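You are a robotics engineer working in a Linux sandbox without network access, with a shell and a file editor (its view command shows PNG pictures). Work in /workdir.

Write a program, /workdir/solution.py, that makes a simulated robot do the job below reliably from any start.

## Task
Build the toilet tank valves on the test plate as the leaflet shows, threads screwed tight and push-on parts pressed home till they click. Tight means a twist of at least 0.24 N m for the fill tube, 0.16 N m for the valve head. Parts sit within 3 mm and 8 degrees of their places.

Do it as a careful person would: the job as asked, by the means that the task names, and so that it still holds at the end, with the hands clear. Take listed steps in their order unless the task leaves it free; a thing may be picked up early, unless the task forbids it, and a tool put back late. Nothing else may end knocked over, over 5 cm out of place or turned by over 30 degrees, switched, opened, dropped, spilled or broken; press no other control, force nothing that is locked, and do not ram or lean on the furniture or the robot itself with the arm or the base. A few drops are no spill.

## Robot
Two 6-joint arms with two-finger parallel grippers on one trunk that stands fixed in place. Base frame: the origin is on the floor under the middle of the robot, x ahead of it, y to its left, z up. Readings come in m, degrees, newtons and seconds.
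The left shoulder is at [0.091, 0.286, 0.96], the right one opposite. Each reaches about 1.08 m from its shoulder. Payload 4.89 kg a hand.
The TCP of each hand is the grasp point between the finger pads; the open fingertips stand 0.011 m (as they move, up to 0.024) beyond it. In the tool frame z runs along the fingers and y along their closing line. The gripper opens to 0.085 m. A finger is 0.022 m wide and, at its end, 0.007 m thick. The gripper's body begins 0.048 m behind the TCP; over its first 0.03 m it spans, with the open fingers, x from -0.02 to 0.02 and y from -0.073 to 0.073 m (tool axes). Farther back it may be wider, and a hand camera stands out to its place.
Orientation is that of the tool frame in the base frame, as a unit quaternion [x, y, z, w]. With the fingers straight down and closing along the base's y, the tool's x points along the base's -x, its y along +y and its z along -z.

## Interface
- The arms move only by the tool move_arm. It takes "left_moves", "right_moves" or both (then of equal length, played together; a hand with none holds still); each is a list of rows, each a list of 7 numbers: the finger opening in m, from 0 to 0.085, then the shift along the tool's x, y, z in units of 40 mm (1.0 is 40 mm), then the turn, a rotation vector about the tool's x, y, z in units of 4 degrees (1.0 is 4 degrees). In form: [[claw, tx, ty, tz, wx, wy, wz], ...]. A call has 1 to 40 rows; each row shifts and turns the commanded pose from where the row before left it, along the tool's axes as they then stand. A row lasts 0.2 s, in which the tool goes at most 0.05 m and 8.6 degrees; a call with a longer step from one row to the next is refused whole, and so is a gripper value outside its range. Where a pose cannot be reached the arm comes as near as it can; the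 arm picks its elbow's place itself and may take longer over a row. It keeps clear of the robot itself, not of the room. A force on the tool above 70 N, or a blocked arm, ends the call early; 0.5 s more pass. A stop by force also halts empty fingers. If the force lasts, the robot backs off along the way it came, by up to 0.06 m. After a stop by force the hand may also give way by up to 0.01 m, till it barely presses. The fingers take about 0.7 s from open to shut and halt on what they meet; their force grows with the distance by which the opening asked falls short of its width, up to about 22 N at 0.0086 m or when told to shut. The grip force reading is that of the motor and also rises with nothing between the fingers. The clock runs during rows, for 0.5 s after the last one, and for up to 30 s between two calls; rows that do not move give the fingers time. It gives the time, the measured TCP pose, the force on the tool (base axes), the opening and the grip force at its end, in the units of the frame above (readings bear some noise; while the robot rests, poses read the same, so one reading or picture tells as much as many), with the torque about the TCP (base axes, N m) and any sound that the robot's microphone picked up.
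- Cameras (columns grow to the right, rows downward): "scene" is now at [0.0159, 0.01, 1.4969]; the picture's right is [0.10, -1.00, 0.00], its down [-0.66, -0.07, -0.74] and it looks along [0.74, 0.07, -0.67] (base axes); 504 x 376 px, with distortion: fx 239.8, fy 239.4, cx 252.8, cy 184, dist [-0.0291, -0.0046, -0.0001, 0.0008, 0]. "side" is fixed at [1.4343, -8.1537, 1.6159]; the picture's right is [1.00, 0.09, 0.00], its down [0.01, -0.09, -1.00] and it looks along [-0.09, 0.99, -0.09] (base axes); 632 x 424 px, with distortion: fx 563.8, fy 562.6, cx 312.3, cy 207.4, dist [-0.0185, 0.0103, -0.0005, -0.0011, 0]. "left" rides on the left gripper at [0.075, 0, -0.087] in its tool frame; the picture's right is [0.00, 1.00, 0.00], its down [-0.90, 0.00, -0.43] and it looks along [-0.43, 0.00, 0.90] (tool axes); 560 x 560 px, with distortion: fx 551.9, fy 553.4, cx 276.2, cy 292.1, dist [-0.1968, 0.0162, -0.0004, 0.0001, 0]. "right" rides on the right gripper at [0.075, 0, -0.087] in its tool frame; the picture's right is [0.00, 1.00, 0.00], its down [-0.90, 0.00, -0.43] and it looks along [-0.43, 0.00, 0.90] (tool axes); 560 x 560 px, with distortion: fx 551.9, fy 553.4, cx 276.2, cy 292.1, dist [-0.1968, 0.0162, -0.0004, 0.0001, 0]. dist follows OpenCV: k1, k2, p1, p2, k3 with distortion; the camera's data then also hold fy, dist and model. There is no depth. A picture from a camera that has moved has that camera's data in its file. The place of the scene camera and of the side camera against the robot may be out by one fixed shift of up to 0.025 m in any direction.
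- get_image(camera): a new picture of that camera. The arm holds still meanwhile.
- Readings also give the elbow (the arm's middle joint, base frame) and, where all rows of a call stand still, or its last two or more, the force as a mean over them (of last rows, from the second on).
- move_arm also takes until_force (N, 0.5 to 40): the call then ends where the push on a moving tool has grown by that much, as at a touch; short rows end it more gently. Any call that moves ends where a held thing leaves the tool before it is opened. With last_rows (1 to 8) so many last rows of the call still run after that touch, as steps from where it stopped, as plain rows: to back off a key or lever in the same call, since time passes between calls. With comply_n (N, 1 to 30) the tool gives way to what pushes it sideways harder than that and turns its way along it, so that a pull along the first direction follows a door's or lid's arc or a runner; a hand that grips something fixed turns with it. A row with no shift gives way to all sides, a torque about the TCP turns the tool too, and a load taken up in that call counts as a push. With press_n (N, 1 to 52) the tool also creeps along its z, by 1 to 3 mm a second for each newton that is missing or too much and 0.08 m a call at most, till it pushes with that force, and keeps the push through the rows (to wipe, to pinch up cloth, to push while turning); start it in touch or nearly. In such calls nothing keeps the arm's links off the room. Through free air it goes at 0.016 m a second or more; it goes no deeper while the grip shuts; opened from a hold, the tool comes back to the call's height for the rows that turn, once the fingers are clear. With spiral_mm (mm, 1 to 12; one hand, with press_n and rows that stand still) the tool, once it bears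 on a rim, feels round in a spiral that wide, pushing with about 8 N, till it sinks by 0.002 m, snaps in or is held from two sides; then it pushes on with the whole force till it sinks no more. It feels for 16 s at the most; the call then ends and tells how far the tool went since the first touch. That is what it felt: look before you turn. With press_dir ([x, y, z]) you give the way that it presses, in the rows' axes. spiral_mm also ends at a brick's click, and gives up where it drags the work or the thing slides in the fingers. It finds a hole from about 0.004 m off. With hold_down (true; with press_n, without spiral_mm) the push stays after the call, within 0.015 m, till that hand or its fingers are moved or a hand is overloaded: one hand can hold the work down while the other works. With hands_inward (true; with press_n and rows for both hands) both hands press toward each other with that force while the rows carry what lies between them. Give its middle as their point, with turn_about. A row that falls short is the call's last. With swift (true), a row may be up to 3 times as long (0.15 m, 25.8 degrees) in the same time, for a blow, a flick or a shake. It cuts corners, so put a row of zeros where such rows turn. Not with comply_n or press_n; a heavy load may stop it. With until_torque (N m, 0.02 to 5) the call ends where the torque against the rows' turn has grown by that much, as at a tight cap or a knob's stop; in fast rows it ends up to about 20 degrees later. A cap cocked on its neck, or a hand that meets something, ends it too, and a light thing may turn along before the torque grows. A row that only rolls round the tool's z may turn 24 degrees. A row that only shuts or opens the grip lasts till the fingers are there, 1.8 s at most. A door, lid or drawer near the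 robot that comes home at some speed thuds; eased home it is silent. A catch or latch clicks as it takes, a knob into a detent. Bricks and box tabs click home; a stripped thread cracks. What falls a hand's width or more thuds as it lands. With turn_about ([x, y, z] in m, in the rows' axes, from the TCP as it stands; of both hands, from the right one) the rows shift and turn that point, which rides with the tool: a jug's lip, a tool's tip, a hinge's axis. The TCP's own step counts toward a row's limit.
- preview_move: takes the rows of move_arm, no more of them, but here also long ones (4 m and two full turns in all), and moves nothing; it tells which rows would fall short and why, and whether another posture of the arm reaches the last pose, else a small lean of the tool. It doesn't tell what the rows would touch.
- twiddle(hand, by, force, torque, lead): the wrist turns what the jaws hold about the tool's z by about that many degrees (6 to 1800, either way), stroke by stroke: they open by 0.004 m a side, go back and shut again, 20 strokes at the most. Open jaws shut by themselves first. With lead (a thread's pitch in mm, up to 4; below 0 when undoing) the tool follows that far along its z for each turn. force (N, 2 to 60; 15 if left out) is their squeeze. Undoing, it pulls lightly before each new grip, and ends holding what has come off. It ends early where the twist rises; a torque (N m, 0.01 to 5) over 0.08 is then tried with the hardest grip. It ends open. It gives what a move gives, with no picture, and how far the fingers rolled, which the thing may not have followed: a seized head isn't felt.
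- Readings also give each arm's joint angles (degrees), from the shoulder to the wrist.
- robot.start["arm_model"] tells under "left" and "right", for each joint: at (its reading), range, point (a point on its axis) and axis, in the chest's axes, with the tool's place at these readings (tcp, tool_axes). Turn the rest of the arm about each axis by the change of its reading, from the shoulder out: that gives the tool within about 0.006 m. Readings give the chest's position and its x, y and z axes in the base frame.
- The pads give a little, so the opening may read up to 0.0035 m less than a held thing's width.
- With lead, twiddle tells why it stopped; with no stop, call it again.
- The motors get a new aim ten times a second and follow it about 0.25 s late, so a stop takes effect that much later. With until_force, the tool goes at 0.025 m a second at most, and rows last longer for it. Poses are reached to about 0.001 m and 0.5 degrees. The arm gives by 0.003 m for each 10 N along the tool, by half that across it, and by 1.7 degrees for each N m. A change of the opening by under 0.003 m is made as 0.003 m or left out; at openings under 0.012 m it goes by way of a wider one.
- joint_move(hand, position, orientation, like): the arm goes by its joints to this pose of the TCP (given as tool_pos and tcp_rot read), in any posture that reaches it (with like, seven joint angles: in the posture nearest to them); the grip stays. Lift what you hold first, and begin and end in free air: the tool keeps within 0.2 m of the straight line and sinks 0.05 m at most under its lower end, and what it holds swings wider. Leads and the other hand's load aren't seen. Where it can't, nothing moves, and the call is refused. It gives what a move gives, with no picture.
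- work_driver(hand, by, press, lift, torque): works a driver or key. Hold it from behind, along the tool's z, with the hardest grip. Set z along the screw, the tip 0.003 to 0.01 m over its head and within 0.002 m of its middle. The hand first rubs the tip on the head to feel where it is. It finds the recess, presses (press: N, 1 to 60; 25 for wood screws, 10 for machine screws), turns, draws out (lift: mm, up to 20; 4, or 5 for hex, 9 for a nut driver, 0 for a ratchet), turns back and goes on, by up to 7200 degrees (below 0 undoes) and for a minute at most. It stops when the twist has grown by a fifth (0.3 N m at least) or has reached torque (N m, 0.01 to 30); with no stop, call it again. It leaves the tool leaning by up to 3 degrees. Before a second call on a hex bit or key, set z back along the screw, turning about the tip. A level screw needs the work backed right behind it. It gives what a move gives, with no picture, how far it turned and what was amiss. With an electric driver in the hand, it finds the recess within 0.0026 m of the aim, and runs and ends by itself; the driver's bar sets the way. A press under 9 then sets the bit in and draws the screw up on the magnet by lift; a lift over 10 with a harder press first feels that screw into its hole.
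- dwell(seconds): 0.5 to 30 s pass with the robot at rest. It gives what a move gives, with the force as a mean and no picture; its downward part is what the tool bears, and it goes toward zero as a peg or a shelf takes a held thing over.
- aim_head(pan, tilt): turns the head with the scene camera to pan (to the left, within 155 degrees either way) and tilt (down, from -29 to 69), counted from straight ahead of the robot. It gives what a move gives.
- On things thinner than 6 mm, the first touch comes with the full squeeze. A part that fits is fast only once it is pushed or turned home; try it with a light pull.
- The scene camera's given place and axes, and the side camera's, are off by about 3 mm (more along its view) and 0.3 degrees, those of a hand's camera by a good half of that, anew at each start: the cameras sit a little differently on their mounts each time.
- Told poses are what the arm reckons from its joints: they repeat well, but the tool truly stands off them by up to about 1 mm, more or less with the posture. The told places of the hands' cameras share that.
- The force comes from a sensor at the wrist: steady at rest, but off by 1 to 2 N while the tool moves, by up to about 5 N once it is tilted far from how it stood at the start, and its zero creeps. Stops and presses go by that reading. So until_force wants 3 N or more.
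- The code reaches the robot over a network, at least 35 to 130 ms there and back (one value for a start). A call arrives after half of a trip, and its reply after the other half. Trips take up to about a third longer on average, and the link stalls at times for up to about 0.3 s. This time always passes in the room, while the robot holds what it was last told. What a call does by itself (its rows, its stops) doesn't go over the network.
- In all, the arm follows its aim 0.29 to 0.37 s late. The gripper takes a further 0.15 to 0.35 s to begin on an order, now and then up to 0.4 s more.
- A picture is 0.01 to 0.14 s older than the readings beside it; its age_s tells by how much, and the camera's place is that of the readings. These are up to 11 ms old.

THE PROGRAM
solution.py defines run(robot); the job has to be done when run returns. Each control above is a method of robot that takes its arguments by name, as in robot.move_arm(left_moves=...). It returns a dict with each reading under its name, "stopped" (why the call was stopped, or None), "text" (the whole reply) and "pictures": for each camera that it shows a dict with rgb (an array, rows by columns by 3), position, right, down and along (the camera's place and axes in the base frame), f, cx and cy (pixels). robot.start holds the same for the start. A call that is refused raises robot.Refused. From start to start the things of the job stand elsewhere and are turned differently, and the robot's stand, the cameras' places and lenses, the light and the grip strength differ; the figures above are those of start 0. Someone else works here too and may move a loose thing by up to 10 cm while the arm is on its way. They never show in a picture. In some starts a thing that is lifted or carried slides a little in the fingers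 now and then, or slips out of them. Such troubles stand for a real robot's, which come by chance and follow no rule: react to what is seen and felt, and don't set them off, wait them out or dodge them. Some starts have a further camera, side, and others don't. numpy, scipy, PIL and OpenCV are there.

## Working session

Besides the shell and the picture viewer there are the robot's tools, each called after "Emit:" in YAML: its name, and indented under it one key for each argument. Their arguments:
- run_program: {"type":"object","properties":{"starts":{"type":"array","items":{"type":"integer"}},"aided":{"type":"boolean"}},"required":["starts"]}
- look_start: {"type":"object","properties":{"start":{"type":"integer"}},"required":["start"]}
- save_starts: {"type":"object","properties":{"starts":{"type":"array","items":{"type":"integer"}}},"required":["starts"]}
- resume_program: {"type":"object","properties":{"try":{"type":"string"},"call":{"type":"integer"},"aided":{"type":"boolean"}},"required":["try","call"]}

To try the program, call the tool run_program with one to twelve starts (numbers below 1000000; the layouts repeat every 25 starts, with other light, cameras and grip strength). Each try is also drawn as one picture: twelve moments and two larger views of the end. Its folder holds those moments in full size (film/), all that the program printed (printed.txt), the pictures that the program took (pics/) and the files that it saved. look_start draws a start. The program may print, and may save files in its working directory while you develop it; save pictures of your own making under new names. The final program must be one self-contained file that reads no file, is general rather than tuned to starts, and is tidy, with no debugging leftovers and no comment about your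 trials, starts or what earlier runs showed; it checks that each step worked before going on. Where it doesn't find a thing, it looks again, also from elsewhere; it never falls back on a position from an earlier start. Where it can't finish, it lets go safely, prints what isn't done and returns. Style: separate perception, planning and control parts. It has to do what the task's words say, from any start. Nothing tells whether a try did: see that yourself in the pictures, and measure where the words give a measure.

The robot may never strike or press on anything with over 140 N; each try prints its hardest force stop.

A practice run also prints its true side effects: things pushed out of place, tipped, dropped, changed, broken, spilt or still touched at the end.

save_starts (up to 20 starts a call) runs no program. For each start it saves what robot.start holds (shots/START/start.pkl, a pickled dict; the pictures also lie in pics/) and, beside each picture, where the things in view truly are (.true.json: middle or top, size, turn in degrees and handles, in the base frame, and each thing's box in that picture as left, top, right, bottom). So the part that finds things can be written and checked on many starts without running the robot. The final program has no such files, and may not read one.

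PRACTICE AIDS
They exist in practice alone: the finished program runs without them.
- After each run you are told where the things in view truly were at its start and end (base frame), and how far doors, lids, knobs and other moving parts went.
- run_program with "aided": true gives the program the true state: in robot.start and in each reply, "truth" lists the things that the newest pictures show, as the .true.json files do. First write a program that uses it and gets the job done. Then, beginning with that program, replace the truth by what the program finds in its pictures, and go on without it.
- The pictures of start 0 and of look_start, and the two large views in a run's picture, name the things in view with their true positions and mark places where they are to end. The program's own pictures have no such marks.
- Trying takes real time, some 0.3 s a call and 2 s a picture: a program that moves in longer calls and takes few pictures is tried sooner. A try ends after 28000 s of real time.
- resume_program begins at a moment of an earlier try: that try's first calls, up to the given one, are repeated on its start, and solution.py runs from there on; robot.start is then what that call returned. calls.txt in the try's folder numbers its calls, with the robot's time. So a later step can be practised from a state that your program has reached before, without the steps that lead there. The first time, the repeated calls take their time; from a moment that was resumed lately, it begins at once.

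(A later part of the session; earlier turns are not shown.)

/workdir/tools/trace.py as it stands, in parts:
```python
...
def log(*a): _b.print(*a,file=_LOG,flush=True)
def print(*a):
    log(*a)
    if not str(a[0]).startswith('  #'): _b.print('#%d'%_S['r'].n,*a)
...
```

```bash
cd /workdir && cat src/40_control.py src/50_job.py
```

```text
# ======================================================================================
# Control
# ======================================================================================

class Hand:
    """One hand: turns tool poses into rows, and keeps its readings and what it holds."""

    def __init__(self, robot, side, planner):
        self.robot, self.side, self.planner = robot, side, planner
        self.reading = robot.start
        self.opening = WIDEST               # the opening asked for
        self.clear_opening = WIDEST         # the opening at which the fingers are clear of what they last took
        self.mount = None                   # its camera's true place in the frame of the told one
        self.offset = np.zeros(3)           # what its told places lack to agree with the other hand's
        self.part = self.hold = None        # what it holds, and that part's pose in the tool's frame
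        self.clicked = False                # whether a click was heard since this was last cleared

    @property
    def tool(self):
        return Frame(self.reading[self.side + "_tool_pos"] + self.offset,
                     Rotation.from_quat(self.reading[self.side + "_tcp_rot"]).as_matrix())

    @property
    def width(self):
        return self.reading[self.side + "_width"]

    def grips(self, part):
        """Whether the fingers bear on something as wide as a part."""
        return (self.reading[self.side + "_gripper_force"] > 2
                and part.width - 0.010 < self.width < 2 * part.radius + 0.004)

    def _call(self, control, **arguments):
        """Calls a control of the robot and tells why it was stopped, if it was."""
        try:
            self.reading = getattr(self.robot, control)(**arguments)
        except self.robot.Refused as refusal:
            raise Trouble("the robot refused a move: %s" % refusal) from None
        self.clicked |= bool(re.search(r"heard:.*(snap|click)", self.reading["text"]))
        return self.reading["stopped"]

    def _rows(self, start, goal, step):
        turn = Rotation.from_matrix(start.axes.T @ goal.axes).as_rotvec()
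        count = int(np.ceil(max(np.linalg.norm(goal.origin - start.origin) / step,
                                np.degrees(np.linalg.norm(turn)) / 8, 1)))
        shift = start.inner(goal.origin) / count
        return [[float(value) for value in (self.opening, *shift @ rotation(turn * i / count) / 0.04,
                                            *np.degrees(turn) / count / 4)] for i in range(count)]

    def follow(self, legs, wait=0, **options):
        """Goes straight from one to the next of (tool pose, length of a row), then waits some rows."""
        poses = [self.tool] + [goal for goal, _ in legs]
        rows = [row for start, (goal, step) in zip(poses, legs) for row in self._rows(start, goal, step)]
        rows += [[float(self.opening)] + [0.0] * 6] * wait
        for first in range(0, len(rows), 40):
            stopped = self._call("move_arm", **{self.side + "_moves": rows[first:first + 40]}, **options)
            if stopped:
                return stopped
        return None

    def line(self, goal, step=0.01, **options):
        return self.follow([(goal, step)], **options)

    def travel(self, goal, within=0.012):
        """Goes to a tool pose by a free way, and feels its way down the last stretch."""
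        load = None if self.part is None else part_spheres(self.part, self.hold)
        for _ in range(3):
            way, descent = self.planner.path(self.side, self.tool, goal, max(self.width, self.opening), load)
            stopped = self.follow([(tool, 0.04) for tool in way], wait=1)
            if descent and not stopped:
                stopped = self.follow([(tool, 0.04) for tool in descent], until_force=8)
            if self.part is not None and not self.grips(self.part):
                raise Trouble("it left the fingers")
            if self.blocked(stopped):
                raise Trouble("the %s hand met something: %s" % (self.side, stopped))
            if not stopped and np.linalg.norm(self.tool.origin - goal.origin) < within:
                return
        raise OutOfReach("the %s hand fell short of where it was sent" % self.side)

    @staticmethod
    def blocked(stopped):
        """Whether a call was stopped by something in the way; a soft part that works in the fingers also stops it."""
        return bool(stopped) and "left the tool" not in stopped

    def rise(self, by, step=0.012, **options):
        return self.line(self.planner.arms[self.side].within_reach(self.tool.shifted(by * UP)), step, **options)

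    def grip(self, opening):
        self.opening = opening
        if self.follow([], wait=1):
            self.follow([], wait=4)

    def release(self, opening):
        self.grip(opening)
        self.part = self.hold = None

    def press(self, force, rows=5, **options):
        """Pushes straight down with a force."""
        return self.follow([], wait=rows, press_n=force, press_dir=[float(v) for v in -UP @ self.tool.axes], **options)

    def feel_for_seat(self):
        """Feels round with the held part; tells whether it ended between the walls of a seat."""
        return "held from two sides" in (self.press(8, spiral_mm=5) or "")

    def twiddle(self, by, torque, lead):
        """Turns what is between the jaws; tells whether the twist rose to the torque."""
        stopped = self._call("twiddle", hand=self.side, by=by, force=20, torque=torque, lead=lead)
        self.opening = min(self.width, WIDEST)
        return "rose to the torque" in (stopped or "")

    def view(self, picture=None):
        picture = picture or self.robot.get_image(camera=self.side)["pictures"][self.side]
        return View(dict(picture, position=picture["position"] + self.offset), self.tool, self.width, self.mount)



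# ======================================================================================
# The job
# ======================================================================================

ATTEMPTS = 10               # carries that one part may take
THREAD_PITCH = 2            # mm
THREAD_LENGTH = 0.006       # a part rests this much over its place before it is screwed down


class Job:
    """Finds the things, then fetches, fits and checks one part after the other."""

    def __init__(self, robot):
        self.planner = Planner(robot.start)
        self.hands = {side: Hand(robot, side, self.planner) for side in SIDES}
        self.first_views = [hand.view(robot.start["pictures"][side]) for side, hand in self.hands.items()]
        self.busy = None
        self.world = None
        self.attempts = Counter()
        self.doubted = None     # the pose at which a part last failed to show from right above

    # ---- looking

    def use(self, side):
        """A hand to work with; the other one gets out of its way."""
        for other in self.hands.values():
            if other.side != side:
                self.park(other)
        self.busy = self.hands[side]
        return self.busy

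    def park(self, hand):
        rest = self.planner.resting(hand.side)
        if np.linalg.norm(hand.tool.origin - rest.origin) > 0.015:
            hand.travel(rest)

    def look(self, target, distance, earlier=(), **wishes):
        """A view of a point, from another direction than the earlier views."""
        side, tool = self.planner.viewpoint(target, distance, busy=self.busy and self.busy.side,
                                            unlike=[view.camera.axes[:, 2] for view in earlier], **wishes)
        hand = self.use(side)
        hand.opening = WIDEST
        hand.travel(tool, within=0.06)
        return hand.view()

    def looks(self, targets, distance, **wishes):
        """Views of those points that a hand can look at, one by one."""
        for target in targets:
            try:
                yield self.look(target, distance, **wishes)
            except OutOfReach:
                continue

    def find_fixture(self):
        """Finds the plate: for certain in one view, or at the same place in two."""
        hunches = []
        for view in chain(self.first_views, self.looks(self.planner.search_targets(), 0.52)):
            plate, score = find_plate(view)
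            if score > FAINT:
                hunches.append((score, plate))
                alike = [(merit, other) for merit, other in hunches if plate.matches(other)]
                score, plate = max(alike, key=lambda hunch: hunch[0])
                if score > (SEEN if len(alike) > 1 else CERTAIN):
                    self.world = self.planner.world = World(plate)
                    return
        raise Trouble("the test plate was not found")

    def calibrate(self, side):
        """From views all round: the plate as a hand has it, and how the camera sits on that hand."""
        plate, views, merit = self.world.plate, [], CERTAIN if self.world.calibrated else SEEN
        while len(views) < 7:
            views.append(self.look(plate.origin, 0.27, views, sides=(side,), ignore=("plate", *STATION_Y)))
            if merit < CERTAIN:
                closer, score = find_plate(views[-1])
                if score > merit and plate.matches(closer):
                    plate, merit = closer, score
            if len(views) >= 4:
                plate, mount, score = calibrate(views, plate)
                if score > (CLEAR if len(views) < 7 else SEEN):
                    return plate, mount
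        raise Trouble("the %s camera does not show the plate clearly" % side)

    def survey(self):
        """Finds the plate, brings both hands' cameras into agreement on it, and charts the bench."""
        self.find_fixture()
        world, left, right = self.world, self.hands["left"], self.hands["right"]
        world.plate, right.mount = self.calibrate("right")
        world.calibrated = True
        plate, left.mount = self.calibrate("left")
        left.offset = world.plate.origin - plate.origin
        views = list(self.looks(self.planner.survey_targets(), 0.46))
        world.leaflet = find_leaflet(views, world.plate)
        if world.leaflet is None:
            views += self.looks(self.planner.survey_targets(), 0.46, pitch=45)
            world.leaflet = find_leaflet(views, world.plate)
        doubtful = chart(views, world)
        world.rack, world.surveyed = find_rack(world), True
        for part, hunches in doubtful.items():
            with suppress(Missing):
                self.find(part, chain(hunches, self.guesses(part, world.plate.origin)))
        world.rack = world.rack or find_rack(world)

    def guesses(self, part, near):
        """Poses that a part may have: the one it had, then what shows around a point, then all over the bench."""
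        world = self.world
        if part in world.poses:
            yield world.poses[part]
        targets = [near] + sorted(self.planner.survey_targets(), key=lambda at: np.linalg.norm(at - near))
        for pitch, distance in ((15, 0.40), (40, 0.36)):
            for view in self.looks(targets, distance, pitch=pitch):
                notice(view, world)
                found = search(part, view, world, anyhow=True)[:2]
                if showing([view], part, world.place_of(part)):
                    found.append(seated_pose(part, [view], world))
                for sighting in best_first(found):
                    if sighting.score > (FAINT if pitch < 40 else HUNCH):
                        if sighting.pose.way != part.laid_out:
                            world.fallen.add(part)
                        yield sighting.pose

    def inspect(self, part, pose):
        """The sighting of a loose part at or near a pose, and the close views that it rests on."""
        world, tried, views = self.world, [], []
        best, wary = Sighting(pose, 0.0), part in world.fallen or self.attempts[part] != 1
        with suppress(OutOfReach):
            while len(views) < 3 and len(tried) - len(views) < 2:
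                world.poses[part] = best.pose
                tried.append(self.look(part.middle(best.pose), 0.27, tried, ignore=(part.name,)))
                del world.poses[part]
                notice(tried[-1], world)
                sighting = locate(part, best.pose, views + tried[-1:], world)
                if sighting.score > FAINT:
                    best, views = sighting, views + tried[-1:]
                    if sighting.score > CLEAR and (len(views) > 1 or not wary):
                        break
        world.poses.pop(part, None)
        confirmed = len(views) > 1 or (best.score > CLEAR and not wary)
        return Sighting(best.pose, best.score if confirmed else 0.0), views

    def find(self, part, guesses):
        """Follows up guesses till a part is seen for sure, or else takes the best; gives the close views of it."""
        known, tried, best, best_views = self.world.poses.get(part), [], Sighting(None, 0.0), []
        for pose in guesses:
            if sum(pose.matches(other, 0.01) for other in tried) < 2:
                tried.append(pose)
                sighting, views = self.inspect(part, pose)
                if sighting.score > best.score:
                    best, best_views = sighting, views
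                if best.score > CLEAR or best.score > SEEN and known and best.pose.matches(known, 0.015):
                    break
        if best.score < SEEN:
            raise Missing("the %s was not found" % part.name)
        self.world.poses[part] = best.pose
        return best_views

    # ---- handling

    def check_hold(self, hand):
        """Makes sure that the hand still has its part, and measures how the part sits in the fingers."""
        if not hand.grips(hand.part):
            raise Trouble("it left the fingers")
        sighting = held_pose(hand.part, hand.hold, hand.view())
        if sighting.score < FAINT:
            raise Trouble("it does not sit in the fingers as it should")
        hand.hold = sighting.pose

    def approach(self, hand, part, transfer, views):
        """Goes over a part and sees that it is still there; gives the tool pose to grasp it."""
        world, hold = self.world, transfer.grasp.hold(part)
        pose, cover = world.poses[part], others(world, part)

        def over(by):
            tool = tool_for(hold, pose, transfer.axes)
            return self.planner.arms[hand.side].within_reach(tool.shifted((part.top(pose) + by - tool.origin[2]) * UP))

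        hand.opening = hand.clear_opening = transfer.opening
        hand.travel(over(0.04))
        view = hand.view()
        if showing([view], part, pose) and (self.doubted is None or part.apart(self.doubted, pose) > 0.003):
            sighting = refine(part, pose, [view], cover)
            if sighting.score < FAINT or part.apart(sighting.pose, pose) > 0.004:
                self.doubted = pose
                raise Trouble("it is no longer where it was")
            pose = world.poses[part] = refine(part, pose, views + [view], cover).pose
        hand.line(over(0.03))
        return tool_for(hold, pose, transfer.axes)

    def take(self, part, transfer, views):
        """Grasps a part and lifts it clear."""
        world, hand = self.world, self.use(transfer.side)
        tool = self.approach(hand, part, transfer, views)
        hand.follow([(tool.shifted(0.004 * UP), 0.005), (tool, 0.002)], until_force=6)
        if np.linalg.norm(hand.tool.origin - tool.origin) > 0.004:
            raise Trouble("the fingers met something on their way down")
        hand.grip(part.width - 0.0075 if part.soft else 0.0)
        if not hand.grips(part):
            raise Trouble("the fingers did not close on it")
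        pose, lift = world.poses[part], 0.03
        hold = hand.tool.relate(pose)
        hold.base[1] -= (hold.at(transfer.grasp.height))[1]
        if world.on_seat(part, pose):
            lift = max(lift, world.station(part.station, part.entry + 0.01).base[2] - pose.base[2])
        if hand.blocked(hand.rise(lift, 0.005, until_force=12)):
            raise Trouble("it does not come away")
        hand.part, hand.hold = part, hold
        del world.poses[part]
        self.check_hold(hand)
        return hand

    def bring(self, hand, spot, rise):
        """Carries the held part over a spot (None: its place); gives the tool pose and the opening to let go with."""
        goal = spot or self.world.place_of(hand.part)
        for _ in range(3):
            axes, opening = self.planner.placing(hand.side, hand.part, hand.hold, spot)
            hand.travel(tool_for(hand.hold, goal.raised(rise), axes))
            self.check_hold(hand)
            if angle_between(axes @ hand.hold.axis, goal.axis) < 4:
                return tool_for(hand.hold, goal, axes), opening
        raise Trouble("it keeps turning in the fingers")

    def put_down(self, hand, spot):
        """Sets the held part down on the bench."""
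        part = hand.part
        tool, opening = self.bring(hand, spot, 0.025)
        hand.follow([(tool.shifted(0.004 * UP), 0.005), (tool.shifted(-0.010 * UP), 0.002)], until_force=4)
        if not hand.grips(part):
            raise Trouble("it left the fingers")
        hand.release(opening)
        self.world.poses[part] = spot
        hand.rise(0.06)

    def insert(self, hand):
        """Lowers the held part onto its seat, feeling for the way in where it lands on a rim."""
        part, place = hand.part, self.world.place_of(hand.part)
        rest = THREAD_LENGTH * bool(part.twist)

        def height():
            return hand.tool.carry(hand.hold).base[2] - place.base[2]

        walled = 0
        for attempt in range(5):
            if attempt == 3 and part.soft:
                hand.grip(hand.opening + 0.003)     # squeezed out of round, it may not fit
            elif attempt:
                walled += hand.feel_for_seat()
            legs = [(height() - 0.010, 0.002), (rest + 0.004, 0.005), (rest - 0.008, 0.002)]
            hand.follow([(hand.tool.shifted((to - height()) * UP), step) for to, step in legs
                         if rest - 0.009 < to < height()], until_force=4)
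            if not hand.grips(part):
                raise Trouble("it left the fingers")
            if hand.clicked or height() < rest + part.leeway * (2 if walled >= 2 else 1):
                return
        raise Trouble("it does not go onto its seat")

    def seat(self, hand):
        """Puts the held part on its seat; tells whether it has clicked home there."""
        part, entry = hand.part, hand.part.entry - hand.part.home
        tool, opening = self.bring(hand, None, entry + 0.010)
        hand.line(tool.shifted((entry + 0.005) * UP), 0.004)
        hand.clicked = False
        self.insert(hand)
        for force in (15, 21):
            if part.clicks and not hand.clicked:
                hand.press(force)
        hand.release(opening)
        self.world.poses[part] = self.world.place_of(part).raised(THREAD_LENGTH * bool(part.twist))
        hand.rise(0.05)
        return hand.clicked

    def push_home(self, part):
        """Presses on a part's top with the fingertips till it clicks."""
        opening = 0.014 if part is OVERFLOW else 0.0
        side, tool = self.planner.from_above(self.world.place_of(part).at(part.height + 0.020), opening)
        hand = self.use(side)
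        hand.opening = opening
        hand.travel(tool)
        hand.clicked = False
        hand.line(tool.shifted(-0.027 * UP), 0.002, until_force=4)
        for force in (22, 30, 38):
            if not hand.clicked:
                hand.press(force)
        hand.rise(0.04)
        if not hand.clicked:
            raise Trouble("it did not click")

    def screw(self, part):
        """Turns a part down its thread till the twist has risen to its torque."""
        rest = self.world.place_of(part).raised(THREAD_LENGTH)
        grip = part.band[1] - 0.005 if part.slender else part.band[0] + 0.002
        side, tool = self.planner.from_above(rest.at(grip), part.width)
        hand = self.use(side)
        hand.opening = open_width(part)
        hand.travel(tool)
        hand.line(tool)
        if not any(hand.twiddle(720, part.twist, THREAD_PITCH) for _ in range(3)):
            raise Trouble("it did not come tight")
        hand.rise(0.05)

    def sits(self, part):
        """Looks whether a part sits at its place."""
        world, views, place = self.world, [], self.world.place_of(part)
        while len(views) < 3:
            views.append(self.look(part.middle(place), 0.25, views, pitch=40, ignore=self.planner.supports(part)))
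            sighting = max((seated_pose(part, views[first:], world) for first in {0, len(views) - 1}),
                           key=lambda sighting: sighting.score)
            if sighting.score > (SEEN if len(views) < 3 else FAINT):
                world.poses[part] = sighting.pose
                if np.linalg.norm(sighting.pose.base - place.base) < 0.003:
                    return True
        return False

    def free_hand(self):
        """Lets the busy hand put down or let go of what it has, and back off."""
        hand, world, part = self.busy, self.world, self.busy.part
        if part is not None and hand.grips(part):
            hand.rise(0.02)
            with suppress(Trouble):
                self.put_down(hand, self.planner.spare_spot(hand.side, part, hand.hold, hand.tool.origin))
                return
        if part is not None:
            world.fallen.add(part)
            if hand.grips(part):
                hand.line(hand.tool.shifted((world.bench_z - hand.tool.origin[2]) * UP), 0.005, until_force=4)
        hand.release(max(hand.opening, hand.clear_opening))
        hand.rise(0.06)

    def make_room(self, part):
        """Moves a loose part that keeps the fingers from a part out of the way."""
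        for other in self.planner.hindrances(part):
            views = self.find(other, self.guesses(other, self.world.poses[part].base))
            transfer = self.planner.transfer(other, aside=True)
            if transfer:
                self.put_down(self.take(other, transfer, views), transfer.spot)
                return
        raise OutOfReach("no hand has room to take it")

    def carry(self, part, near):
        """Finds a part and takes it one step on: to a handier spot, or to its place, where it is made fast."""
        world, clicked = self.world, False
        views = self.find(part, self.guesses(part, near))
        pose, fallen = world.poses[part], part in world.fallen
        if part is CAP and fallen and not world.on_seat(part, pose) and not self.sits(VALVE_SEAL):
            world.fallen.add(world.fitted.pop())        # the falling cap has knocked the seal out of its recess
            return
        if not (world.entered(part, pose) and (fallen or part.twist)):
            transfer = self.planner.transfer(part)
            if transfer is None:
                self.make_room(part)
                return
            hand = self.take(part, transfer, views)
            if transfer.spot:
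                self.put_down(hand, transfer.spot)
                return
            clicked = self.seat(hand)
        world.fallen.discard(part)
        if part.clicks and not clicked:
            self.push_home(part)
        if part.twist:
            self.screw(part)
        if not self.sits(part):
            raise Trouble("it does not sit at its place")
        world.fitted.append(part)

    def build(self):
        """Fits the parts in their order, with new attempts after trouble."""
        world, near = self.world, self.world.plate.origin
        while len(world.fitted) < len(LEAFLET_ORDER):
            part = LEAFLET_ORDER[len(world.fitted)]
            self.attempts[part] += 1
            if self.attempts[part] > ATTEMPTS:
                raise Trouble("the %s could not be fitted" % part.name)
            try:
                self.carry(part, world.poses[part].base if part in world.poses else near)
            except Missing:
                raise
            except Trouble as trouble:
                print("%s: %s" % (part.name, trouble))
                near = self.busy.tool.origin * (1, 1, 0) + world.bench_z * UP
                self.free_hand()

    def clear_hands(self):
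        for hand in sorted(self.hands.values(), key=lambda hand: hand is not self.busy):
            with suppress(Trouble):
                self.park(hand)


def run(robot):
    job = Job(robot)
    try:
        job.survey()
        job.build()
    except Trouble as trouble:
        done = job.world.fitted if job.world else ()
        print("Stopped: %s." % trouble)
        print("Not fitted: %s." % ", ".join(part.name for part in LEAFLET_ORDER if part not in done))
    job.clear_hands()
```

```bash
cd /workdir && grep -n -v "^call\|^ *$" runs/029_start55/log.txt | head -90; cat tools/trace.py | head -80
```

```text
1:find_plate 0.04 [772.2 316.6 537.8]
2:find_plate 0.04 [ 718.6 -100.8  730.5]
3:find_plate 0.17 [972.1 215.  548. ]
4:find_plate 0.68 [869.7 -69.3 764.2]
5:find_plate 0.06 [907.4 316.5 624.2]
6:find_plate 0.09 [1038.3  217.3  522.9]
7:find_plate 0.15 [895.4 194.8 573.1]
8:find_plate 0.55 [858.7 -64.9 774.9]
9:find_plate 0.85 [869.1 -71.8 763.8]
10:calibrate 0.88 [870.4 -70.5 766. ] 0.15 [-0.   2.1 -1.1]
11:  #29 98s l 3 {'until_force': 8} [0.7682, -0.1444, 0.9452] F [-0.7, 0.0, 0.4] Tz -0.03 w 0.0852 0.1  
12:calibrate 0.89 [869.3 -68.8 766.6] 0.18 [-0.4  0.6  2.5]
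13:chart leaflet [208.  92. -26.] rack False
14:CHART missing valve head
15:== find valve head #45
16: locate 0.56 1 (array([158.5, 469.1, -26. ]), array([ -0.,  -0., 100.])) 
17: locate 0.56 2 (array([157.6, 469.2, -24. ]), array([-2.1, -3.4, 99.9])) 
18: locate 0.53 3 (array([157.4, 469.3, -24. ]), array([-2.1, -3.4, 99.9])) 
19: locate 0.32 1 (array([167.7, 470.1, -26. ]), array([ -0.,  -0., 100.])) 
20: locate 0.23 2 (array([167.7, 470.1, -26. ]), array([ -0.,  -0., 100.])) 
21: locate 0.54 2 (array([157.2, 468.7, -24. ]), array([  1. ,   1.2, 100. ])) 
22:  #60 209s l 1 {'until_force': 8} [0.99, 0.4158, 0.8753] F [0.3, 1.2, 0.4] Tz -0.02 w 0.0852 0.0  
23: locate 0.52 3 (array([157.2, 468.8, -24. ]), array([  1. ,   1.2, 100. ])) 
24: seated 0.12 [-0.2  0.  -1.9] 
25: seated 0.10 [-0.1 -0.  -2.2] 
26: locate 0.45 1 (array([ 56.4, 104. ,  -9.4]), array([62.6, 13.4, 76.8])) 
27: locate 0.19 2 (array([ 54.6, 102.2,  -8.8]), array([61.5, 13.2, 77.7])) 
28: locate 0.15 2 (array([ 55.1, 104.1,  -8.8]), array([60.4, 14.1, 78.5])) 
29: seated 0.06 [0.1 0.  8.5] 
30: locate 0.21 1 (array([221.3, 145.9,  -3. ]), array([-99.9,   0.9,  -4.4])) 
31: locate 0.16 1 (array([221.1, 146.4,  -3.6]), array([-99.9,   0.2,  -4. ])) 
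32: locate 0.16 1 (array([ -44.1, -139.3,   29.3]), array([ 31. ,  33.5, -89. ])) 
33: locate 0.25 1 (array([ -34.8, -130.7,    8.2]), array([-31.2, -34. ,  88.7])) 
34: locate 0.14 1 (array([ -34.6, -142.7,   30.5]), array([-18.7,  39.8, -89.8])) 
35: locate 0.22 1 (array([ -34.5, -141.6,   30.7]), array([-18.7,  39.1, -90.1])) 
36: locate 0.31 1 (array([152.6, 465.6, -26. ]), array([ -0.,  -0., 100.])) 
37: locate 0.35 2 (array([154.8, 466.4,  -2.4]), array([   0.,    0., -100.])) 
38: locate 0.31 3 (array([155.1, 466.6,  -2.4]), array([   0.,    0., -100.])) 
39: locate 0.40 1 (array([155.3, 469.3, -26. ]), array([ -0.,   0., 100.])) 
40: locate 0.54 2 (array([157.9, 469.2, -26. ]), array([ -0.,   0., 100.])) 
41: locate 0.47 3 (array([157.6, 469.2, -26. ]), array([ -0.,  -0., 100.])) 
42: locate 0.37 1 (array([154.7, 467.6,  -2.4]), array([  -0.,   -0., -100.])) 
43: locate 0.38 2 (array([155. , 466.8,  -2.4]), array([   0.,    0., -100.])) 
44: locate 0.34 3 (array([155.2, 467. ,  -2.4]), array([   0.,    0., -100.])) 
45: seated 0.09 [0.  0.  4.8] 
46: locate 0.17 1 (array([-54.6, -95.2,  29.1]), array([ 29.8, -68.1, -66.9])) 
47: locate 0.13 1 (array([-53.7, -93.9,  29.4]), array([ 27.7, -68.3, -67.6])) 
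48: locate 0.29 1 (array([ -55.1, -119.7,   26.3]), array([ 93.8, -17.2, -30. ])) 
49: locate 0.33 1 (array([ -48. , -101.2,   26. ]), array([ 94.9, -20.3, -24. ])) 
50: locate 0.25 2 (array([ -47.7, -102. ,   24.6]), array([ 95.2, -22.6, -20.8])) 
51: locate 0.27 1 (array([-40.9, 110.5,  28.9]), array([ 17.3,  30.2, -93.7])) 
52: locate 0.29 1 (array([-11.6, -72.4,  26. ]), array([ 51. , -77.3, -37.8])) 
53: locate 0.12 1 (array([ -2.4, 106.2,  22.3]), array([-91.4, -40.6,   0.6])) 
54: locate 0.09 1 (array([ -2.4, 106.4,  22. ]), array([-91.3, -40.7,   0.4])) 
55: seated 0.19 [0.  0.6 9.5] 
56: locate 0.16 1 (array([  9.5, 125.6,  29.9]), array([ 50.1,  32.7, -80.1])) 
57: locate 0.11 1 (array([  5.3, 125.7,  29.6]), array([ 51.1,  33.2, -79.3])) 
58: locate 0.20 1 (array([204.4, 100.3, -26. ]), array([  0.,   0., 100.])) 
59: locate 0.15 1 (array([202.6, 101.8, -26. ]), array([  0.,  -0., 100.])) 
60: locate 0.58 1 (array([ -24.6, -163.6,   -2.3]), array([-0.1, 99.9, -4.4])) 
61: locate 0.30 2 (array([ -24.7, -163.6,   -1.7]), array([-0.7, 99.9, -4.7])) 
62: locate 0.25 2 (array([ -24.3, -163.7,   -2.7]), array([-0.6, 99.9, -4.7])) 
63: locate 0.22 1 (array([ -23.2, -164. ,   -3.5]), array([23.8, 97.1, -3. ])) 
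64: locate 0.19 1 (array([ -18.6, -163.8,   -3.6]), array([28.2, 95.9,  0.4])) 
65: locate 0.20 1 (array([ 135.6, -254.1,   -3. ]), array([49.4, 86.9, -0.7])) 
66: locate 0.30 1 (array([  32.9, -141.8,   -0. ]), array([  0.,  -0., 100.])) 
67: locate 0.12 2 (array([  32.8, -141.9,    0. ]), array([  0.,   0., 100.])) 
68: locate 0.63 1 (array([158.3, 469. , -26. ]), array([ -0.,   0., 100.])) 
69: locate 0.50 2 (array([158. , 469.3, -26. ]), array([  0.,   0., 100.])) 
70: locate 0.54 3 (array([157.2, 469.1, -24.2]), array([ -0.3,  -0.8, 100. ])) 
71: locate 0.61 1 (array([158.2, 469. , -26. ]), array([ -0.,  -0., 100.])) 
72: locate 0.56 2 (array([157.4, 469.3, -24.1]), array([-2. , -3.6, 99.9])) 
73: locate 0.53 3 (array([157.3, 469.4, -24.1]), array([-2. , -3.6, 99.9])) 
74: locate 0.59 1 (array([158.4, 469. , -26. ]), array([ -0.,  -0., 100.])) 
75: locate 0.48 2 (array([158. , 469.1, -26. ]), array([ -0.,   0., 100.])) 
76: locate 0.47 3 (array([157.5, 469.3, -26. ]), array([ -0.,   0., 100.])) 
77: found 3 views score 0.54 [157.2 469.1 -24.2] [ -0.3  -0.8 100. ] 
78:== find shank gasket #191
79: locate 0.90 1 (array([-168.4,  442.1,  -26. ]), array([  0.,  -0., 100.])) 
80: found 1 views score 0.90 [-168.4  442.1  -26. ] [  0.  -0. 100.] 
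81: take left tilt 0 h 2 x 0 d 0 open 57 spot None cost 0.1
82:  #195 783s l 5 {'until_force': 8} [0.6989, 0.3727, 0.7901] F [-0.3, 0.3, -0.3] Tz 0.0 w 0.0571 0.1  
83:  #198 786s l 6 {'until_force': 6} [0.6996, 0.3736, 0.7639] F [-0.2, 0.2, -0.5] Tz 0.02 w 0.0571 0.0  
84:  #200 790s l 7 {'until_force': 12} [0.6995, 0.3734, 0.794] F [-0.3, 0.4, -0.8] Tz 0.01 w 0.0372 14.0  
85: held 0.49 moved [-0.1  0.1 -0.1] 0.0 
86:  #203 797s l 1 {'until_force': 8} [0.8686, 0.026, 0.8304] F [-0.4, 0.3, -0.8] Tz -0.01 w 0.0372 14.3  
87: held 0.51 moved [0.4 0.1 0.3] 0.0 
88:  #206 800s l 18 {'until_force': 4} [0.8687, 0.0257, 0.8201] F [-0.5, -0.2, -0.2] Tz 0.02 w 0.0367 14.5 row 6 (left hand): FORCE 
89:SPIRAL shank gasket [-0.2 -0.3 29.6]
90:  #207 808s l 5 {'press_n': 8, 'spiral_mm': 5} [0.8701, 0.0237, 0.7896] F [-0.4, 0.6, 0.6] Tz 0.02 w 0.042 34.6 row 5 (left hand): it sank and bears again, or is held from two sides ['the left tool went since the first touch: [0.0015, -0.0015, -0.0296]']

# ---- dev tracing
import builtins as _b, traceback as _tb, sys as _sys
np.set_printoptions(suppress=True,linewidth=250,precision=1)
_LOG=open('log.txt','w'); _S={}
def log(*a): _b.print(*a,file=_LOG,flush=True)
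def print(*a):
    log(*a)
    if not str(a[0]).startswith('  #'): _b.print('#%d'%_S['r'].n,*a)
def _terr(part,pose):
    t=_S['r'].now.get(part.name)
    if t is None or pose is None: return ''
    return 'err %s tilt %s'%((pose.at(part.height/2)-t['centre'])*1e3,t['tilt'])
def _wrap(obj,name,before=None,after=None):
    d=globals() if obj is None else None
    f=d[name] if d else getattr(obj,name)
    def g(*a,**k):
        if before: before(*a,**k)
        r=f(*a,**k)
        if after: after(r,*a,**k)
        return r
    if d: d[name]=g
    else: setattr(obj,name,g)
def _tag(t): _S['r'].tag=t
_wrap(Job,'find_fixture',lambda j:_tag('search'))
_wrap(Job,'calibrate',lambda j,s:_tag('plate'),lambda r,j,s:_tag('survey'))
_wrap(None,'find_plate',None,lambda r,v:log('find_plate %.2f'%r[1],None if r[0] is None else r[0].origin*1e3))
_wrap(None,'calibrate',None,lambda r,*a:log('calibrate %.2f'%r[2],r[0].origin*1e3,'%.2f'%heading_of(r[0].axes[:,0]),r[1].origin*1e3))
def _chart(r,vs,w):
    log('chart leaflet',w.leaflet and w.plate.inner(w.leaflet.origin)*1e3,'rack',w.rack is not None)
    for p in LEAFLET_ORDER:
        t=_S['r'].truth.get(p.name)
        if p not in w.poses: print('CHART missing',p.name)
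        elif t and np.linalg.norm(w.poses[p].at(p.height/2)-t['centre'])>0.008: print('CHART wrong',p.name)
_wrap(None,'chart',None,_chart)
_wrap(Job,'find',lambda j,p,n:(_tag('close '+p.name),log('== find',p.name,'#%d'%_S['r'].n)),lambda r,j,p,n:log(' found',len(r),'views score %.2f'%refine(p,j.world.poses[p],r,others(j.world,p)).score,j.world.plate.inner(j.world.poses[p].base)*1e3,j.world.poses[p].axis*100,_terr(p,j.world.poses[p])))
_wrap(Job,'take',lambda j,p,t,v:(_tag('hover '+p.name),log(' take',t.side,'tilt %d h %.0f x %.0f d %.0f'%(t.grasp.tilt,t.grasp.height*1e3,t.grasp.across*1e3,t.grasp.depth*1e3),'open %.0f'%(t.opening*1e3),'spot',t.spot and (j.world.plate.inner(t.spot.base)*1e3,t.spot.axis*100),'cost %.1f'%t.cost)))
_wrap(Job,'check_hold',lambda j,h:_tag(('over ' if _S.get('ins') else 'lifted ')+h.part.name))
_wrap(Job,'bring',lambda j,h,*a:_S.update(ins=1),lambda *a:_S.update(ins=0))
_wrap(Job,'insert',None,lambda r,j,h:log(' inserted',(h.tool.carry(h.hold).base-j.world.place_of(h.part).base)*1e3))
_wrap(Job,"free_hand",lambda j:_S.update(ins=0))
_wrap(None,'locate',None,lambda r,p,g,vs,w:log(' locate %.2f'%r.score,len(vs),r.pose and (w.plate.inner(r.pose.base)*1e3,r.pose.axis*100),_terr(p,r.pose)))
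_wrap(None,'held_pose',None,lambda r,p,h,v:log(' held %.2f'%r.score,'moved',(r.pose.base-h.base)*1e3,'%.1f'%angle_between(r.pose.axis,h.axis),_terr(p,v.tool.carry(r.pose))))
_wrap(Job,'sits',lambda j,p:_tag('fitted '+p.name))
_wrap(Job,'push_home',lambda j,p:print('PUSH from top',p.name))
_wrap(None,'seated_pose',None,lambda r,p,vs,w:log(' seated %.2f'%r.score,None if r.pose is None else (r.pose.base-w.place_of(p).base)*1e3,_terr(p,r.pose)))
def _press(h,f,rows=5,**k):
    if 'spiral_mm' in k:
        w=h.planner.world; log('SPIRAL',h.part.name,(h.tool.carry(h.hold).base-w.place_of(h.part).base)*1e3)
_wrap(Hand,'press',_press)
def _notice0(v,w): _S['n']=dict(w.poses)
def _notice1(r,v,w):
    for p in w.poses:
        if w.poses.get(p) is not _S['n'].get(p): (print if p.apart(w.poses[p],_S['n'][p])>0.008 else log)('NOTICE',p.name,w.plate.inner(w.poses[p].base)*1e3,_S['n'].get(p) and w.plate.inner(_S['n'][p].base)*1e3,_terr(p,w.poses[p]))
_wrap(None,'notice',_notice0,_notice1)
_run=run
def run(robot):
    _S['r']=Spy(robot,True)
    try: _run(_S['r'])
    except Exception: print(_tb.format_exc()[-900:])
    print('END %.0fs'%_S['r'].last['time'])
```

```bash
cd /workdir && cat tools/dev.py | head -60; cat tools/t34.py; cat tools/tagm.py; cat tools/slips.py
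```

```text
import pickle as _pk, time as _time
class Spy:
    """logs calls, keeps the truth"""
    def __init__(s,robot,quiet=False):
        s._r=robot; s.start=robot.start; s.Refused=robot.Refused; s.truth={}; s.last=robot.start; s.n=0; s.quiet=quiet; s.tag=''
        s._tr(robot.start)
    def _tr(s,r):
        s.now={t['name']:t for t in r.get('truth',[])}; s.truth.update(s.now)
    def __getattr__(s,name):
        def call(**kw):
            s.n+=1
            r=getattr(s._r,name)(**kw)
            if name=='get_image':
                s._tr(r)
                p=dict(r['pictures'][kw['camera']]); rgb=p.pop('rgb')
                cv2.imwrite('v%03d.png'%s.n,rgb[...,::-1])
                _pk.dump({'pic':p,'side':kw['camera'],'read':{k:v for k,v in s.last.items() if k not in('pictures','truth','text')},'truth':s.now,'tag':s.tag},open('v%03d.pkl'%s.n,'wb'))
                return r
            if 'time' not in r: return r
            s.last=r
            side=kw.get('hand') or ('left' if 'left_moves' in kw else 'right')
            extra=[l for l in r['text'].split('\n') if not l.startswith(('time','left_','right_','chest','head pan','left joints','right joints','stopped')) and l!=r['stopped']]
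            opts={k:v for k,v in kw.items() if not k.endswith('_moves') and k not in('hand','press_dir')}
            if (not s.quiet or opts or r['stopped'] or extra) and (s.quiet!=2 or name=='twiddle' or extra or (r['stopped'] and 'until_force' not in kw)):
                print('  #%d %.0fs'%(s.n,r['time']),side[0],len(kw.get(side+'_moves',[])),opts or '',r[side+'_tool_pos'],'F',r[side+'_ft_force'],'Tz',r[side+'_torque'][2],'w',r[side+'_width'],r[side+'_gripper_force'],(r['stopped'] or '').replace('the force on the tool changed by as much as was asked','FORCE').replace('stopped in ','').split('; the commanded')[0][:160],extra or '')
            return r
        return call
def true_pose(t,part):
    c=np.array(t['centre'],float); tl=np.radians(t['tilt']); ax=level(float(t['yaw']))*np.sin(tl)+UP*np.cos(tl)
    if t['tilt']<1: c[2]=t['foot_top_z'][0]+part.height/2
    return Pose(c-ax*part.height/2,ax)
def true_world(T):
    p=np.array(T['guide post']['centre']); o=np.array(T['overflow tube']['centre'])
    hd=T['guide post']['yaw']+90; rack=fixture([p[0],p[1],0.74],hd)
    w=World(fixture(rack.outer([-0.05,-0.32,0.026]),hd),rack)
    w.leaflet=fixture(w.plate.outer([0.24,-0.1,-0.026]),hd)
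    w.surveyed=w.calibrated=True
    for part in LEAFLET_ORDER: w.poses[part]=true_pose(T[part.name],part)
    return w
from lib import *
import resource, tracemalloc
run=sys.argv[1]
ds=[d for d in recs(run) if d['tag']=='survey']
import re
log=open('/workdir/runs/%s/log.txt'%run).read()
m=re.search(r'calibrate \S+ \[(.*?)\] (\S+)',log)
plate=fixture(np.array(m.group(1).split(),float)/1e3,float(m.group(2)))
def rss(): return resource.getrusage(resource.RUSAGE_SELF).ru_maxrss//1024
print('views',len(ds),'rss',rss())
vs=[view_of(d) for d in ds]; w=World(plate)
t=time.time(); w.leaflet=find_leaflet(vs,plate); print('leaflet %.1fs'%(time.time()-t),rss(),w.leaflet and plate.inner(w.leaflet.origin))
t=time.time(); h=chart(vs,w); print('chart %.1fs'%(time.time()-t),rss(),len(w.poses),[p.name for p in h])
import sys,glob,pickle,cv2,numpy as np
# montage of views: run tag|numbers  size
run,sel,size=sys.argv[1],sys.argv[2],int(sys.argv[3]); cols=int(sys.argv[4]) if len(sys.argv)>4 else 3
fs=sorted(glob.glob('/workdir/runs/%s/v*.pkl'%run))
if sel[0]=='[': ns=eval(sel); fs=[f for f in fs if int(f[-7:-4]) in ns]
else: fs=[f for f in fs if pickle.load(open(f,'rb'))['tag']==sel][:12]
ims=[cv2.putText(cv2.resize(cv2.imread(f[:-3]+'png')[::-1,::-1].copy(),(size,size),interpolation=cv2.INTER_AREA),f[-7:-4],(5,20),0,0.6,(0,0,255),2) for f in fs]
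while len(ims)%cols: ims.append(np.zeros_like(ims[0]))
cv2.imwrite('/workdir/tmp/m.png',np.vstack([np.hstack(ims[i:i+cols]) for i in range(0,len(ims),cols)]))
import glob,re,numpy as np
from scipy.spatial.transform import Rotation
np.set_printoptions(precision=0,suppress=True)
for f in sorted(glob.glob('/workdir/runs/0*_start*/log.txt')):
    L=open(f).read().split('\n'); m=re.search(r'calibrate \S+ \[(.*?)\] (\S+)','\n'.join(L))
    if not m or 'DROP' in '\n'.join(L): continue
    o=np.array(m.group(1).split(),float); R=Rotation.from_euler('z',float(m.group(2)),degrees=True).as_matrix()
    for i,l in enumerate(L):
        if 'left the tool' in l and 'w 0.0 ' in l+' ' or 'left the tool' in l and 'left the fingers' in ' '.join(L[i+1:i+3]):
            nxt=[k for k in L[i+1:i+4] if 'left the fingers' in k]
            if not nxt: continue
            p=(np.array(eval(re.search(r'(\[[-0-9., ]+\]) F',l).group(1)))*1e3-o)@R
            fo=next((k for k in L[i:] if k.startswith((' found','Stopped'))),'')
            g=re.findall(r'\[(.*?)\]',fo)
            if g:
                q=np.array(g[0].split(),float); ax=np.array(g[1].split(),float)
                print(f.split('/')[-2],nxt[0].split(':')[0],'at',p[:2],'h %.0f'%(p[2]+26-24),'went %.0f'%np.linalg.norm((q-p)[:2]),'to',q,'az %.0f'%ax[2])
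            else: print(f.split('/')[-2],nxt[0].split(':')[0],'at',p[:2],'h %.0f'%(p[2]+2),fo)
```

```bash
cd /workdir && cat > tools/scores.py <<'EOF'
import glob,re,sys,collections,numpy as np
S=collections.defaultdict(list); H=collections.defaultdict(list); T=collections.defaultdict(list)
for f in sorted(sum([glob.glob('/workdir/runs/%s_start*/log.txt'%r) for r in sys.argv[1:]],[])):
    cur=None; first=False
    for l in open(f):
        if l.startswith('== find'): cur=re.match(r'== find (.*) #',l).group(1); first=True
        elif l.startswith(' locate') and first: S[cur].append(float(l.split()[1])); first=False
        elif l.startswith(' held'): H[cur].append(float(l.split()[1]))
        elif l.startswith(' seated'): T[cur].append(float(l.split()[1]))
for k in S:
    q=lambda a:' '.join('%.2f'%v for v in np.percentile(a,[0,5,25,50]))
    print('%-15s n%3d locate %s | held %s | seated %s'%(k,len(S[k]),q(S[k]),q(H[k]),q(T[k])))
EOF
python tools/scores.py 022 028 029; python tools/tagm.py 029_start55 "close valve head" 420 3; ls runs/029_start55/*.pkl | head -30
```

```text
shank gasket    n 43 locate 0.68 0.84 0.90 0.95 | held 0.40 0.45 0.51 0.55 | seated 0.42 0.60 0.72 0.77
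fill tube       n 46 locate 0.50 0.65 0.71 0.73 | held 0.49 0.56 0.65 0.71 | seated 0.05 0.06 0.47 0.54
float cup       n 33 locate 0.80 0.85 0.91 0.93 | held 0.67 0.83 0.89 0.93 | seated 0.85 0.86 0.92 0.94
valve head      n 36 locate 0.56 0.63 0.74 0.79 | held 0.48 0.51 0.62 0.66 | seated 0.06 0.10 0.67 0.72
valve seal      n 34 locate 0.73 0.79 0.84 0.88 | held 0.48 0.55 0.64 0.76 | seated 0.40 0.54 0.79 0.83
valve cap       n 35 locate 0.78 0.87 0.98 0.99 | held 0.74 0.79 0.89 0.94 | seated 0.65 0.66 0.79 0.88
flush seal      n 35 locate 0.86 0.91 0.94 0.96 | held 0.52 0.59 0.72 0.79 | seated 0.65 0.70 0.79 0.86
guide post      n 35 locate 0.73 0.77 0.82 0.84 | held 0.48 0.61 0.67 0.71 | seated 0.71 0.71 0.74 0.76
flush canister  n 35 locate 0.77 0.79 0.82 0.83 | held 0.64 0.73 0.79 0.82 | seated 0.69 0.75 0.78 0.79
stop knob       n 34 locate 0.96 0.98 1.00 1.00 | held 0.47 0.78 0.89 0.96 | seated 0.00 0.00 0.67 0.76
overflow tube   n 32 locate 0.82 0.86 0.93 0.97 | held 0.54 0.64 0.72 0.79 | seated 0.71 0.76 0.87 0.89
runs/029_start55/v003.pkl
runs/029_start55/v005.pkl
runs/029_start55/v007.pkl
runs/029_start55/v009.pkl
runs/029_start55/v011.pkl
runs/029_start55/v013.pkl
runs/029_start55/v016.pkl
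runs/029_start55/v018.pkl
runs/029_start55/v020.pkl
runs/029_start55/v022.pkl
runs/029_start55/v025.pkl
runs/029_start55/v027.pkl
runs/029_start55/v030.pkl
runs/029_start55/v032.pkl
runs/029_start55/v034.pkl
runs/029_start55/v036.pkl
runs/029_start55/v038.pkl
runs/029_start55/v040.pkl
runs/029_start55/v043.pkl
runs/029_start55/v045.pkl
runs/029_start55/v048.pkl
runs/029_start55/v050.pkl
runs/029_start55/v052.pkl
runs/029_start55/v054.pkl
runs/029_start55/v056.pkl
runs/029_start55/v058.pkl
runs/029_start55/v061.pkl
runs/029_start55/v063.pkl
runs/029_start55/v065.pkl
runs/029_start55/v067.pkl
```

View /workdir/tmp/m.png

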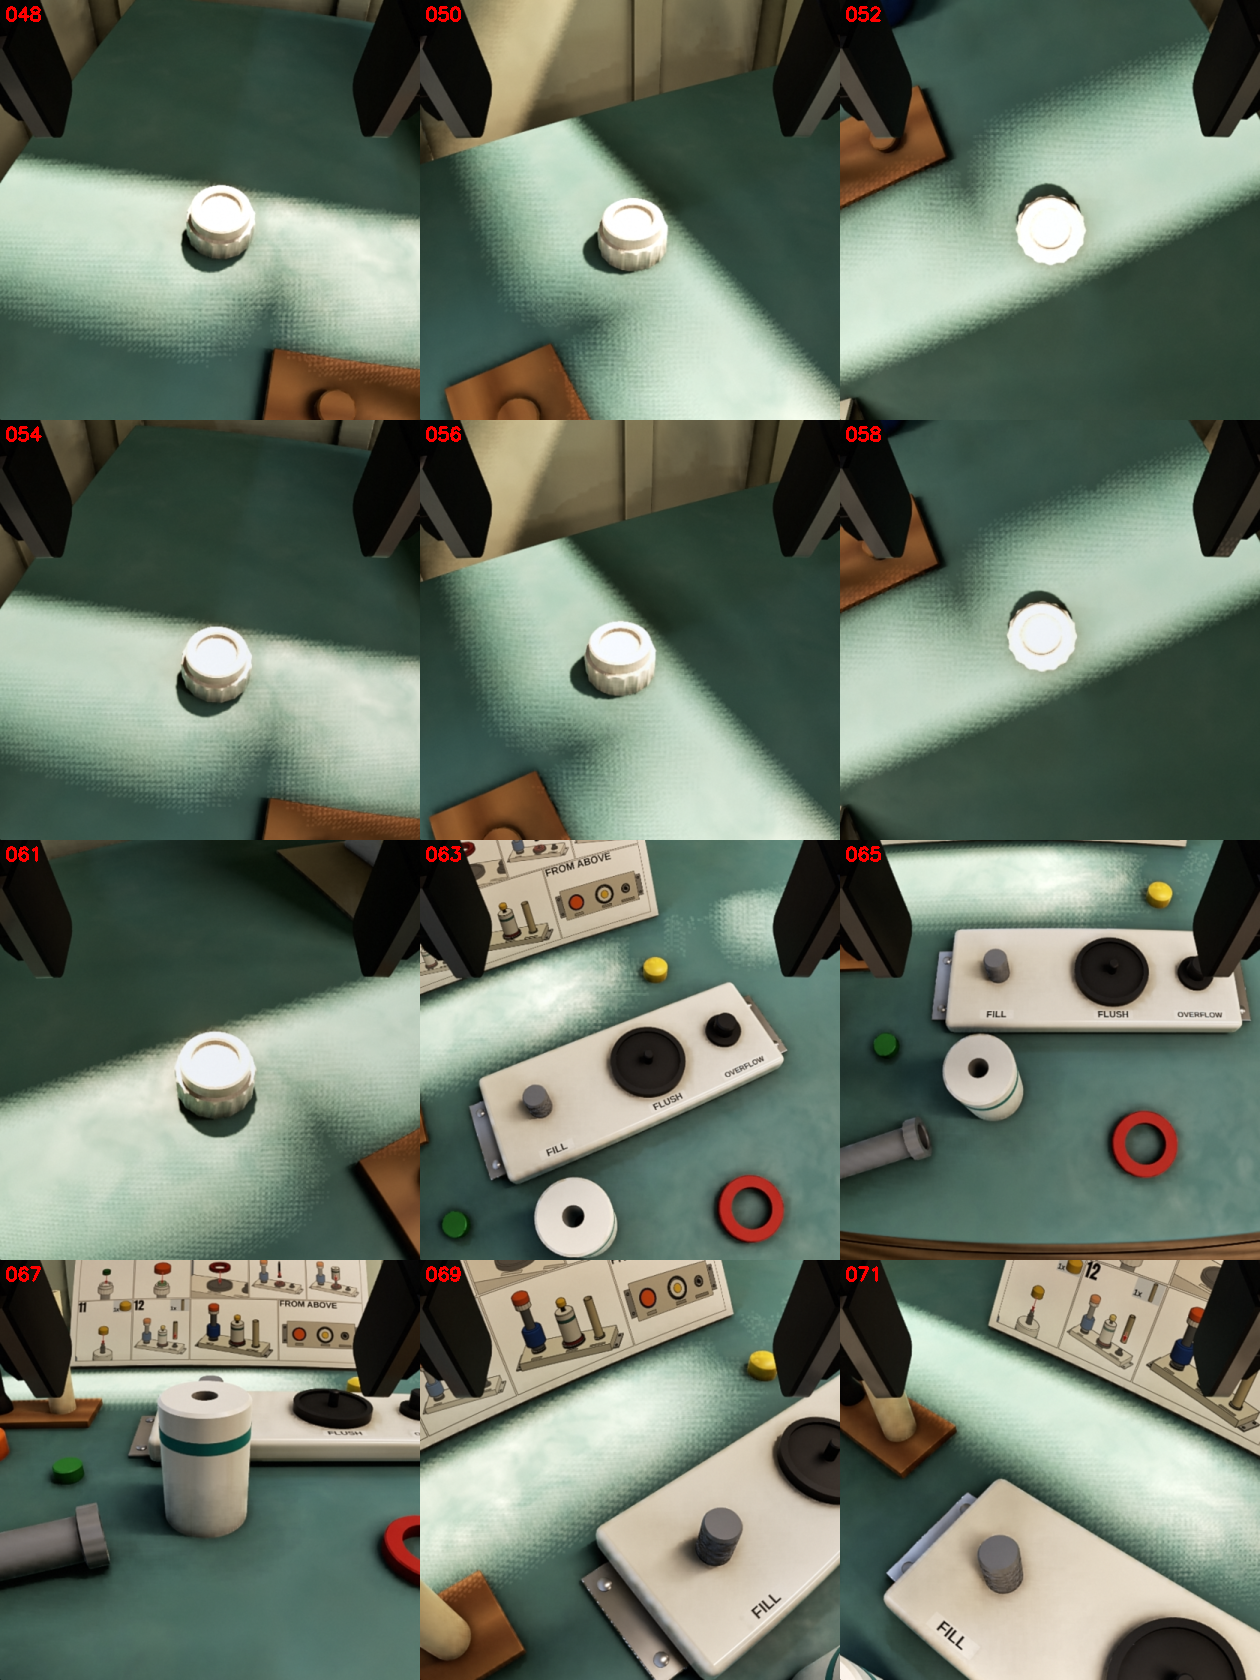

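```bash
cd /workdir && cat > tools/false3.py <<'EOF'
import glob,re,sys,collections,numpy as np
out=[]
for f in sorted(glob.glob('/workdir/runs/0[12]*_start*/log.txt')):
    cur=None; L=[]
    for l in open(f):
        if l.startswith('== find'): cur=re.match(r'== find (.*) #',l).group(1); L=[]
        elif l.startswith(' locate'):
            g=re.findall(r'\[(.*?)\]',l)
            try: L.append((float(l.split()[1]),int(l.split()[2]),np.array(g[0].split(','),float),np.array(g[1].split(','),float)))
            except Exception: pass
        elif l.startswith((' found','Stopped')):
            g=re.findall(r'\[(.*?)\]',l)
            try: p=np.array(g[0].split(),float) if g else np.full(3,9e9)
            except Exception: continue
            for s,n,b,a in L:
                if n>1 and s>0.38 and np.linalg.norm((b-p)[:2])>30: out.append((s,n,f.split('/')[-2],cur,b,a))
for o in sorted(out,key=lambda o:-o[0])[:30]: print(*o)
EOF
python tools/false3.py
```

```text
0.76 2 021_start3 valve head [44.7 14.1 30.5] [-68.2 -68.1 -26.6]
0.65 3 021_start3 valve head [ 17.  125.7  18.6] [-66.3  66.9  33.6]
0.64 2 021_start17 valve head [ 34.  -51.3  26.8] [-83.4   0.2 -55.2]
0.63 2 021_start17 valve head [35.6 28.8 27.3] [-85.7  -0.1 -51.6]
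0.63 2 021_start17 valve head [-57.5 -87.1  22.4] [99.7  0.4  8.3]
0.62 3 021_start17 valve head [-165.8  101.5   -2.8] [-99.7   6.3  -5.5]
0.62 3 021_start17 valve head [ -15.5 -166.7   -4.4] [-0.2 99.5 10.3]
0.62 2 021_start17 valve head [ 31.4 -55.9  27.8] [-80.8  -0.3 -59. ]
0.62 2 021_start17 valve head [-57.5 -87.9  22.1] [99.6  0.3  8.5]
0.62 2 021_start3 valve head [35.2 53.1 26.4] [-60.  -59.8 -53.2]
0.61 2 021_start17 valve head [-55.8  10.5  21.9] [100.    0.2   2.5]
0.61 2 021_start17 valve head [48.4 14.9 24.7] [-97.7  -0.1 -21.5]
0.61 2 021_start17 valve head [41.7 20.6 25.7] [-91.9   0.1 -39.4]
0.61 3 021_start17 valve head [-165.8  101.6   -2.8] [-99.8   4.9  -4.6]
0.61 3 021_start3 valve head [ 14.4 126.   16.6] [-66.4  66.4  34.4]
0.61 3 021_start3 valve head [-46.9  20.5  26.5] [ 68.7  68.6 -23.9]
0.61 2 021_start3 valve head [-51.2 -52.7  30.8] [ 70.2  70.3 -11.4]
0.61 3 021_start3 valve head [ 37.8 122.8  23.4] [-66.2  66.5  34.6]
0.61 2 021_start3 valve head [-47.8 -52.6  29.9] [ 69.1  69.2 -21.1]
0.61 2 021_start3 valve head [-47.8 -52.6  29.9] [ 69.1  69.2 -21.1]
0.6 2 021_start17 valve head [40.6 36.7 28.2] [-91.8   0.  -39.6]
0.6 3 021_start3 valve head [-58.9  77.4  21.5] [70.7 70.1  9.4]
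0.6 2 021_start3 valve head [30.5 49.2 30.7] [-57.8 -57.4 -58. ]
0.59 2 021_start3 valve head [-42.3  20.2   3.1] [-61.  -68.7 -39.5]
0.59 2 021_start3 valve head [-188.3  250.3   -3.5] [ 3.3 99.6 -8.2]
0.59 2 021_start3 valve head [-188.3  250.1   -3. ] [ 1.9 99.6 -8.5]
0.58 2 018_start14 shank gasket [-155.8  216.1   -4.7] [-97.7 -21.4   0.6]
0.58 3 021_start17 valve head [-165.4  101.4   -2.6] [-99.7   5.4  -4.7]
0.58 2 021_start17 valve head [-63.6 -81.4  19.7] [94.7  0.1 32.2]
0.58 3 021_start3 valve head [-188.   250.1   -3.6] [ 1.4 99.6 -8.6]
```

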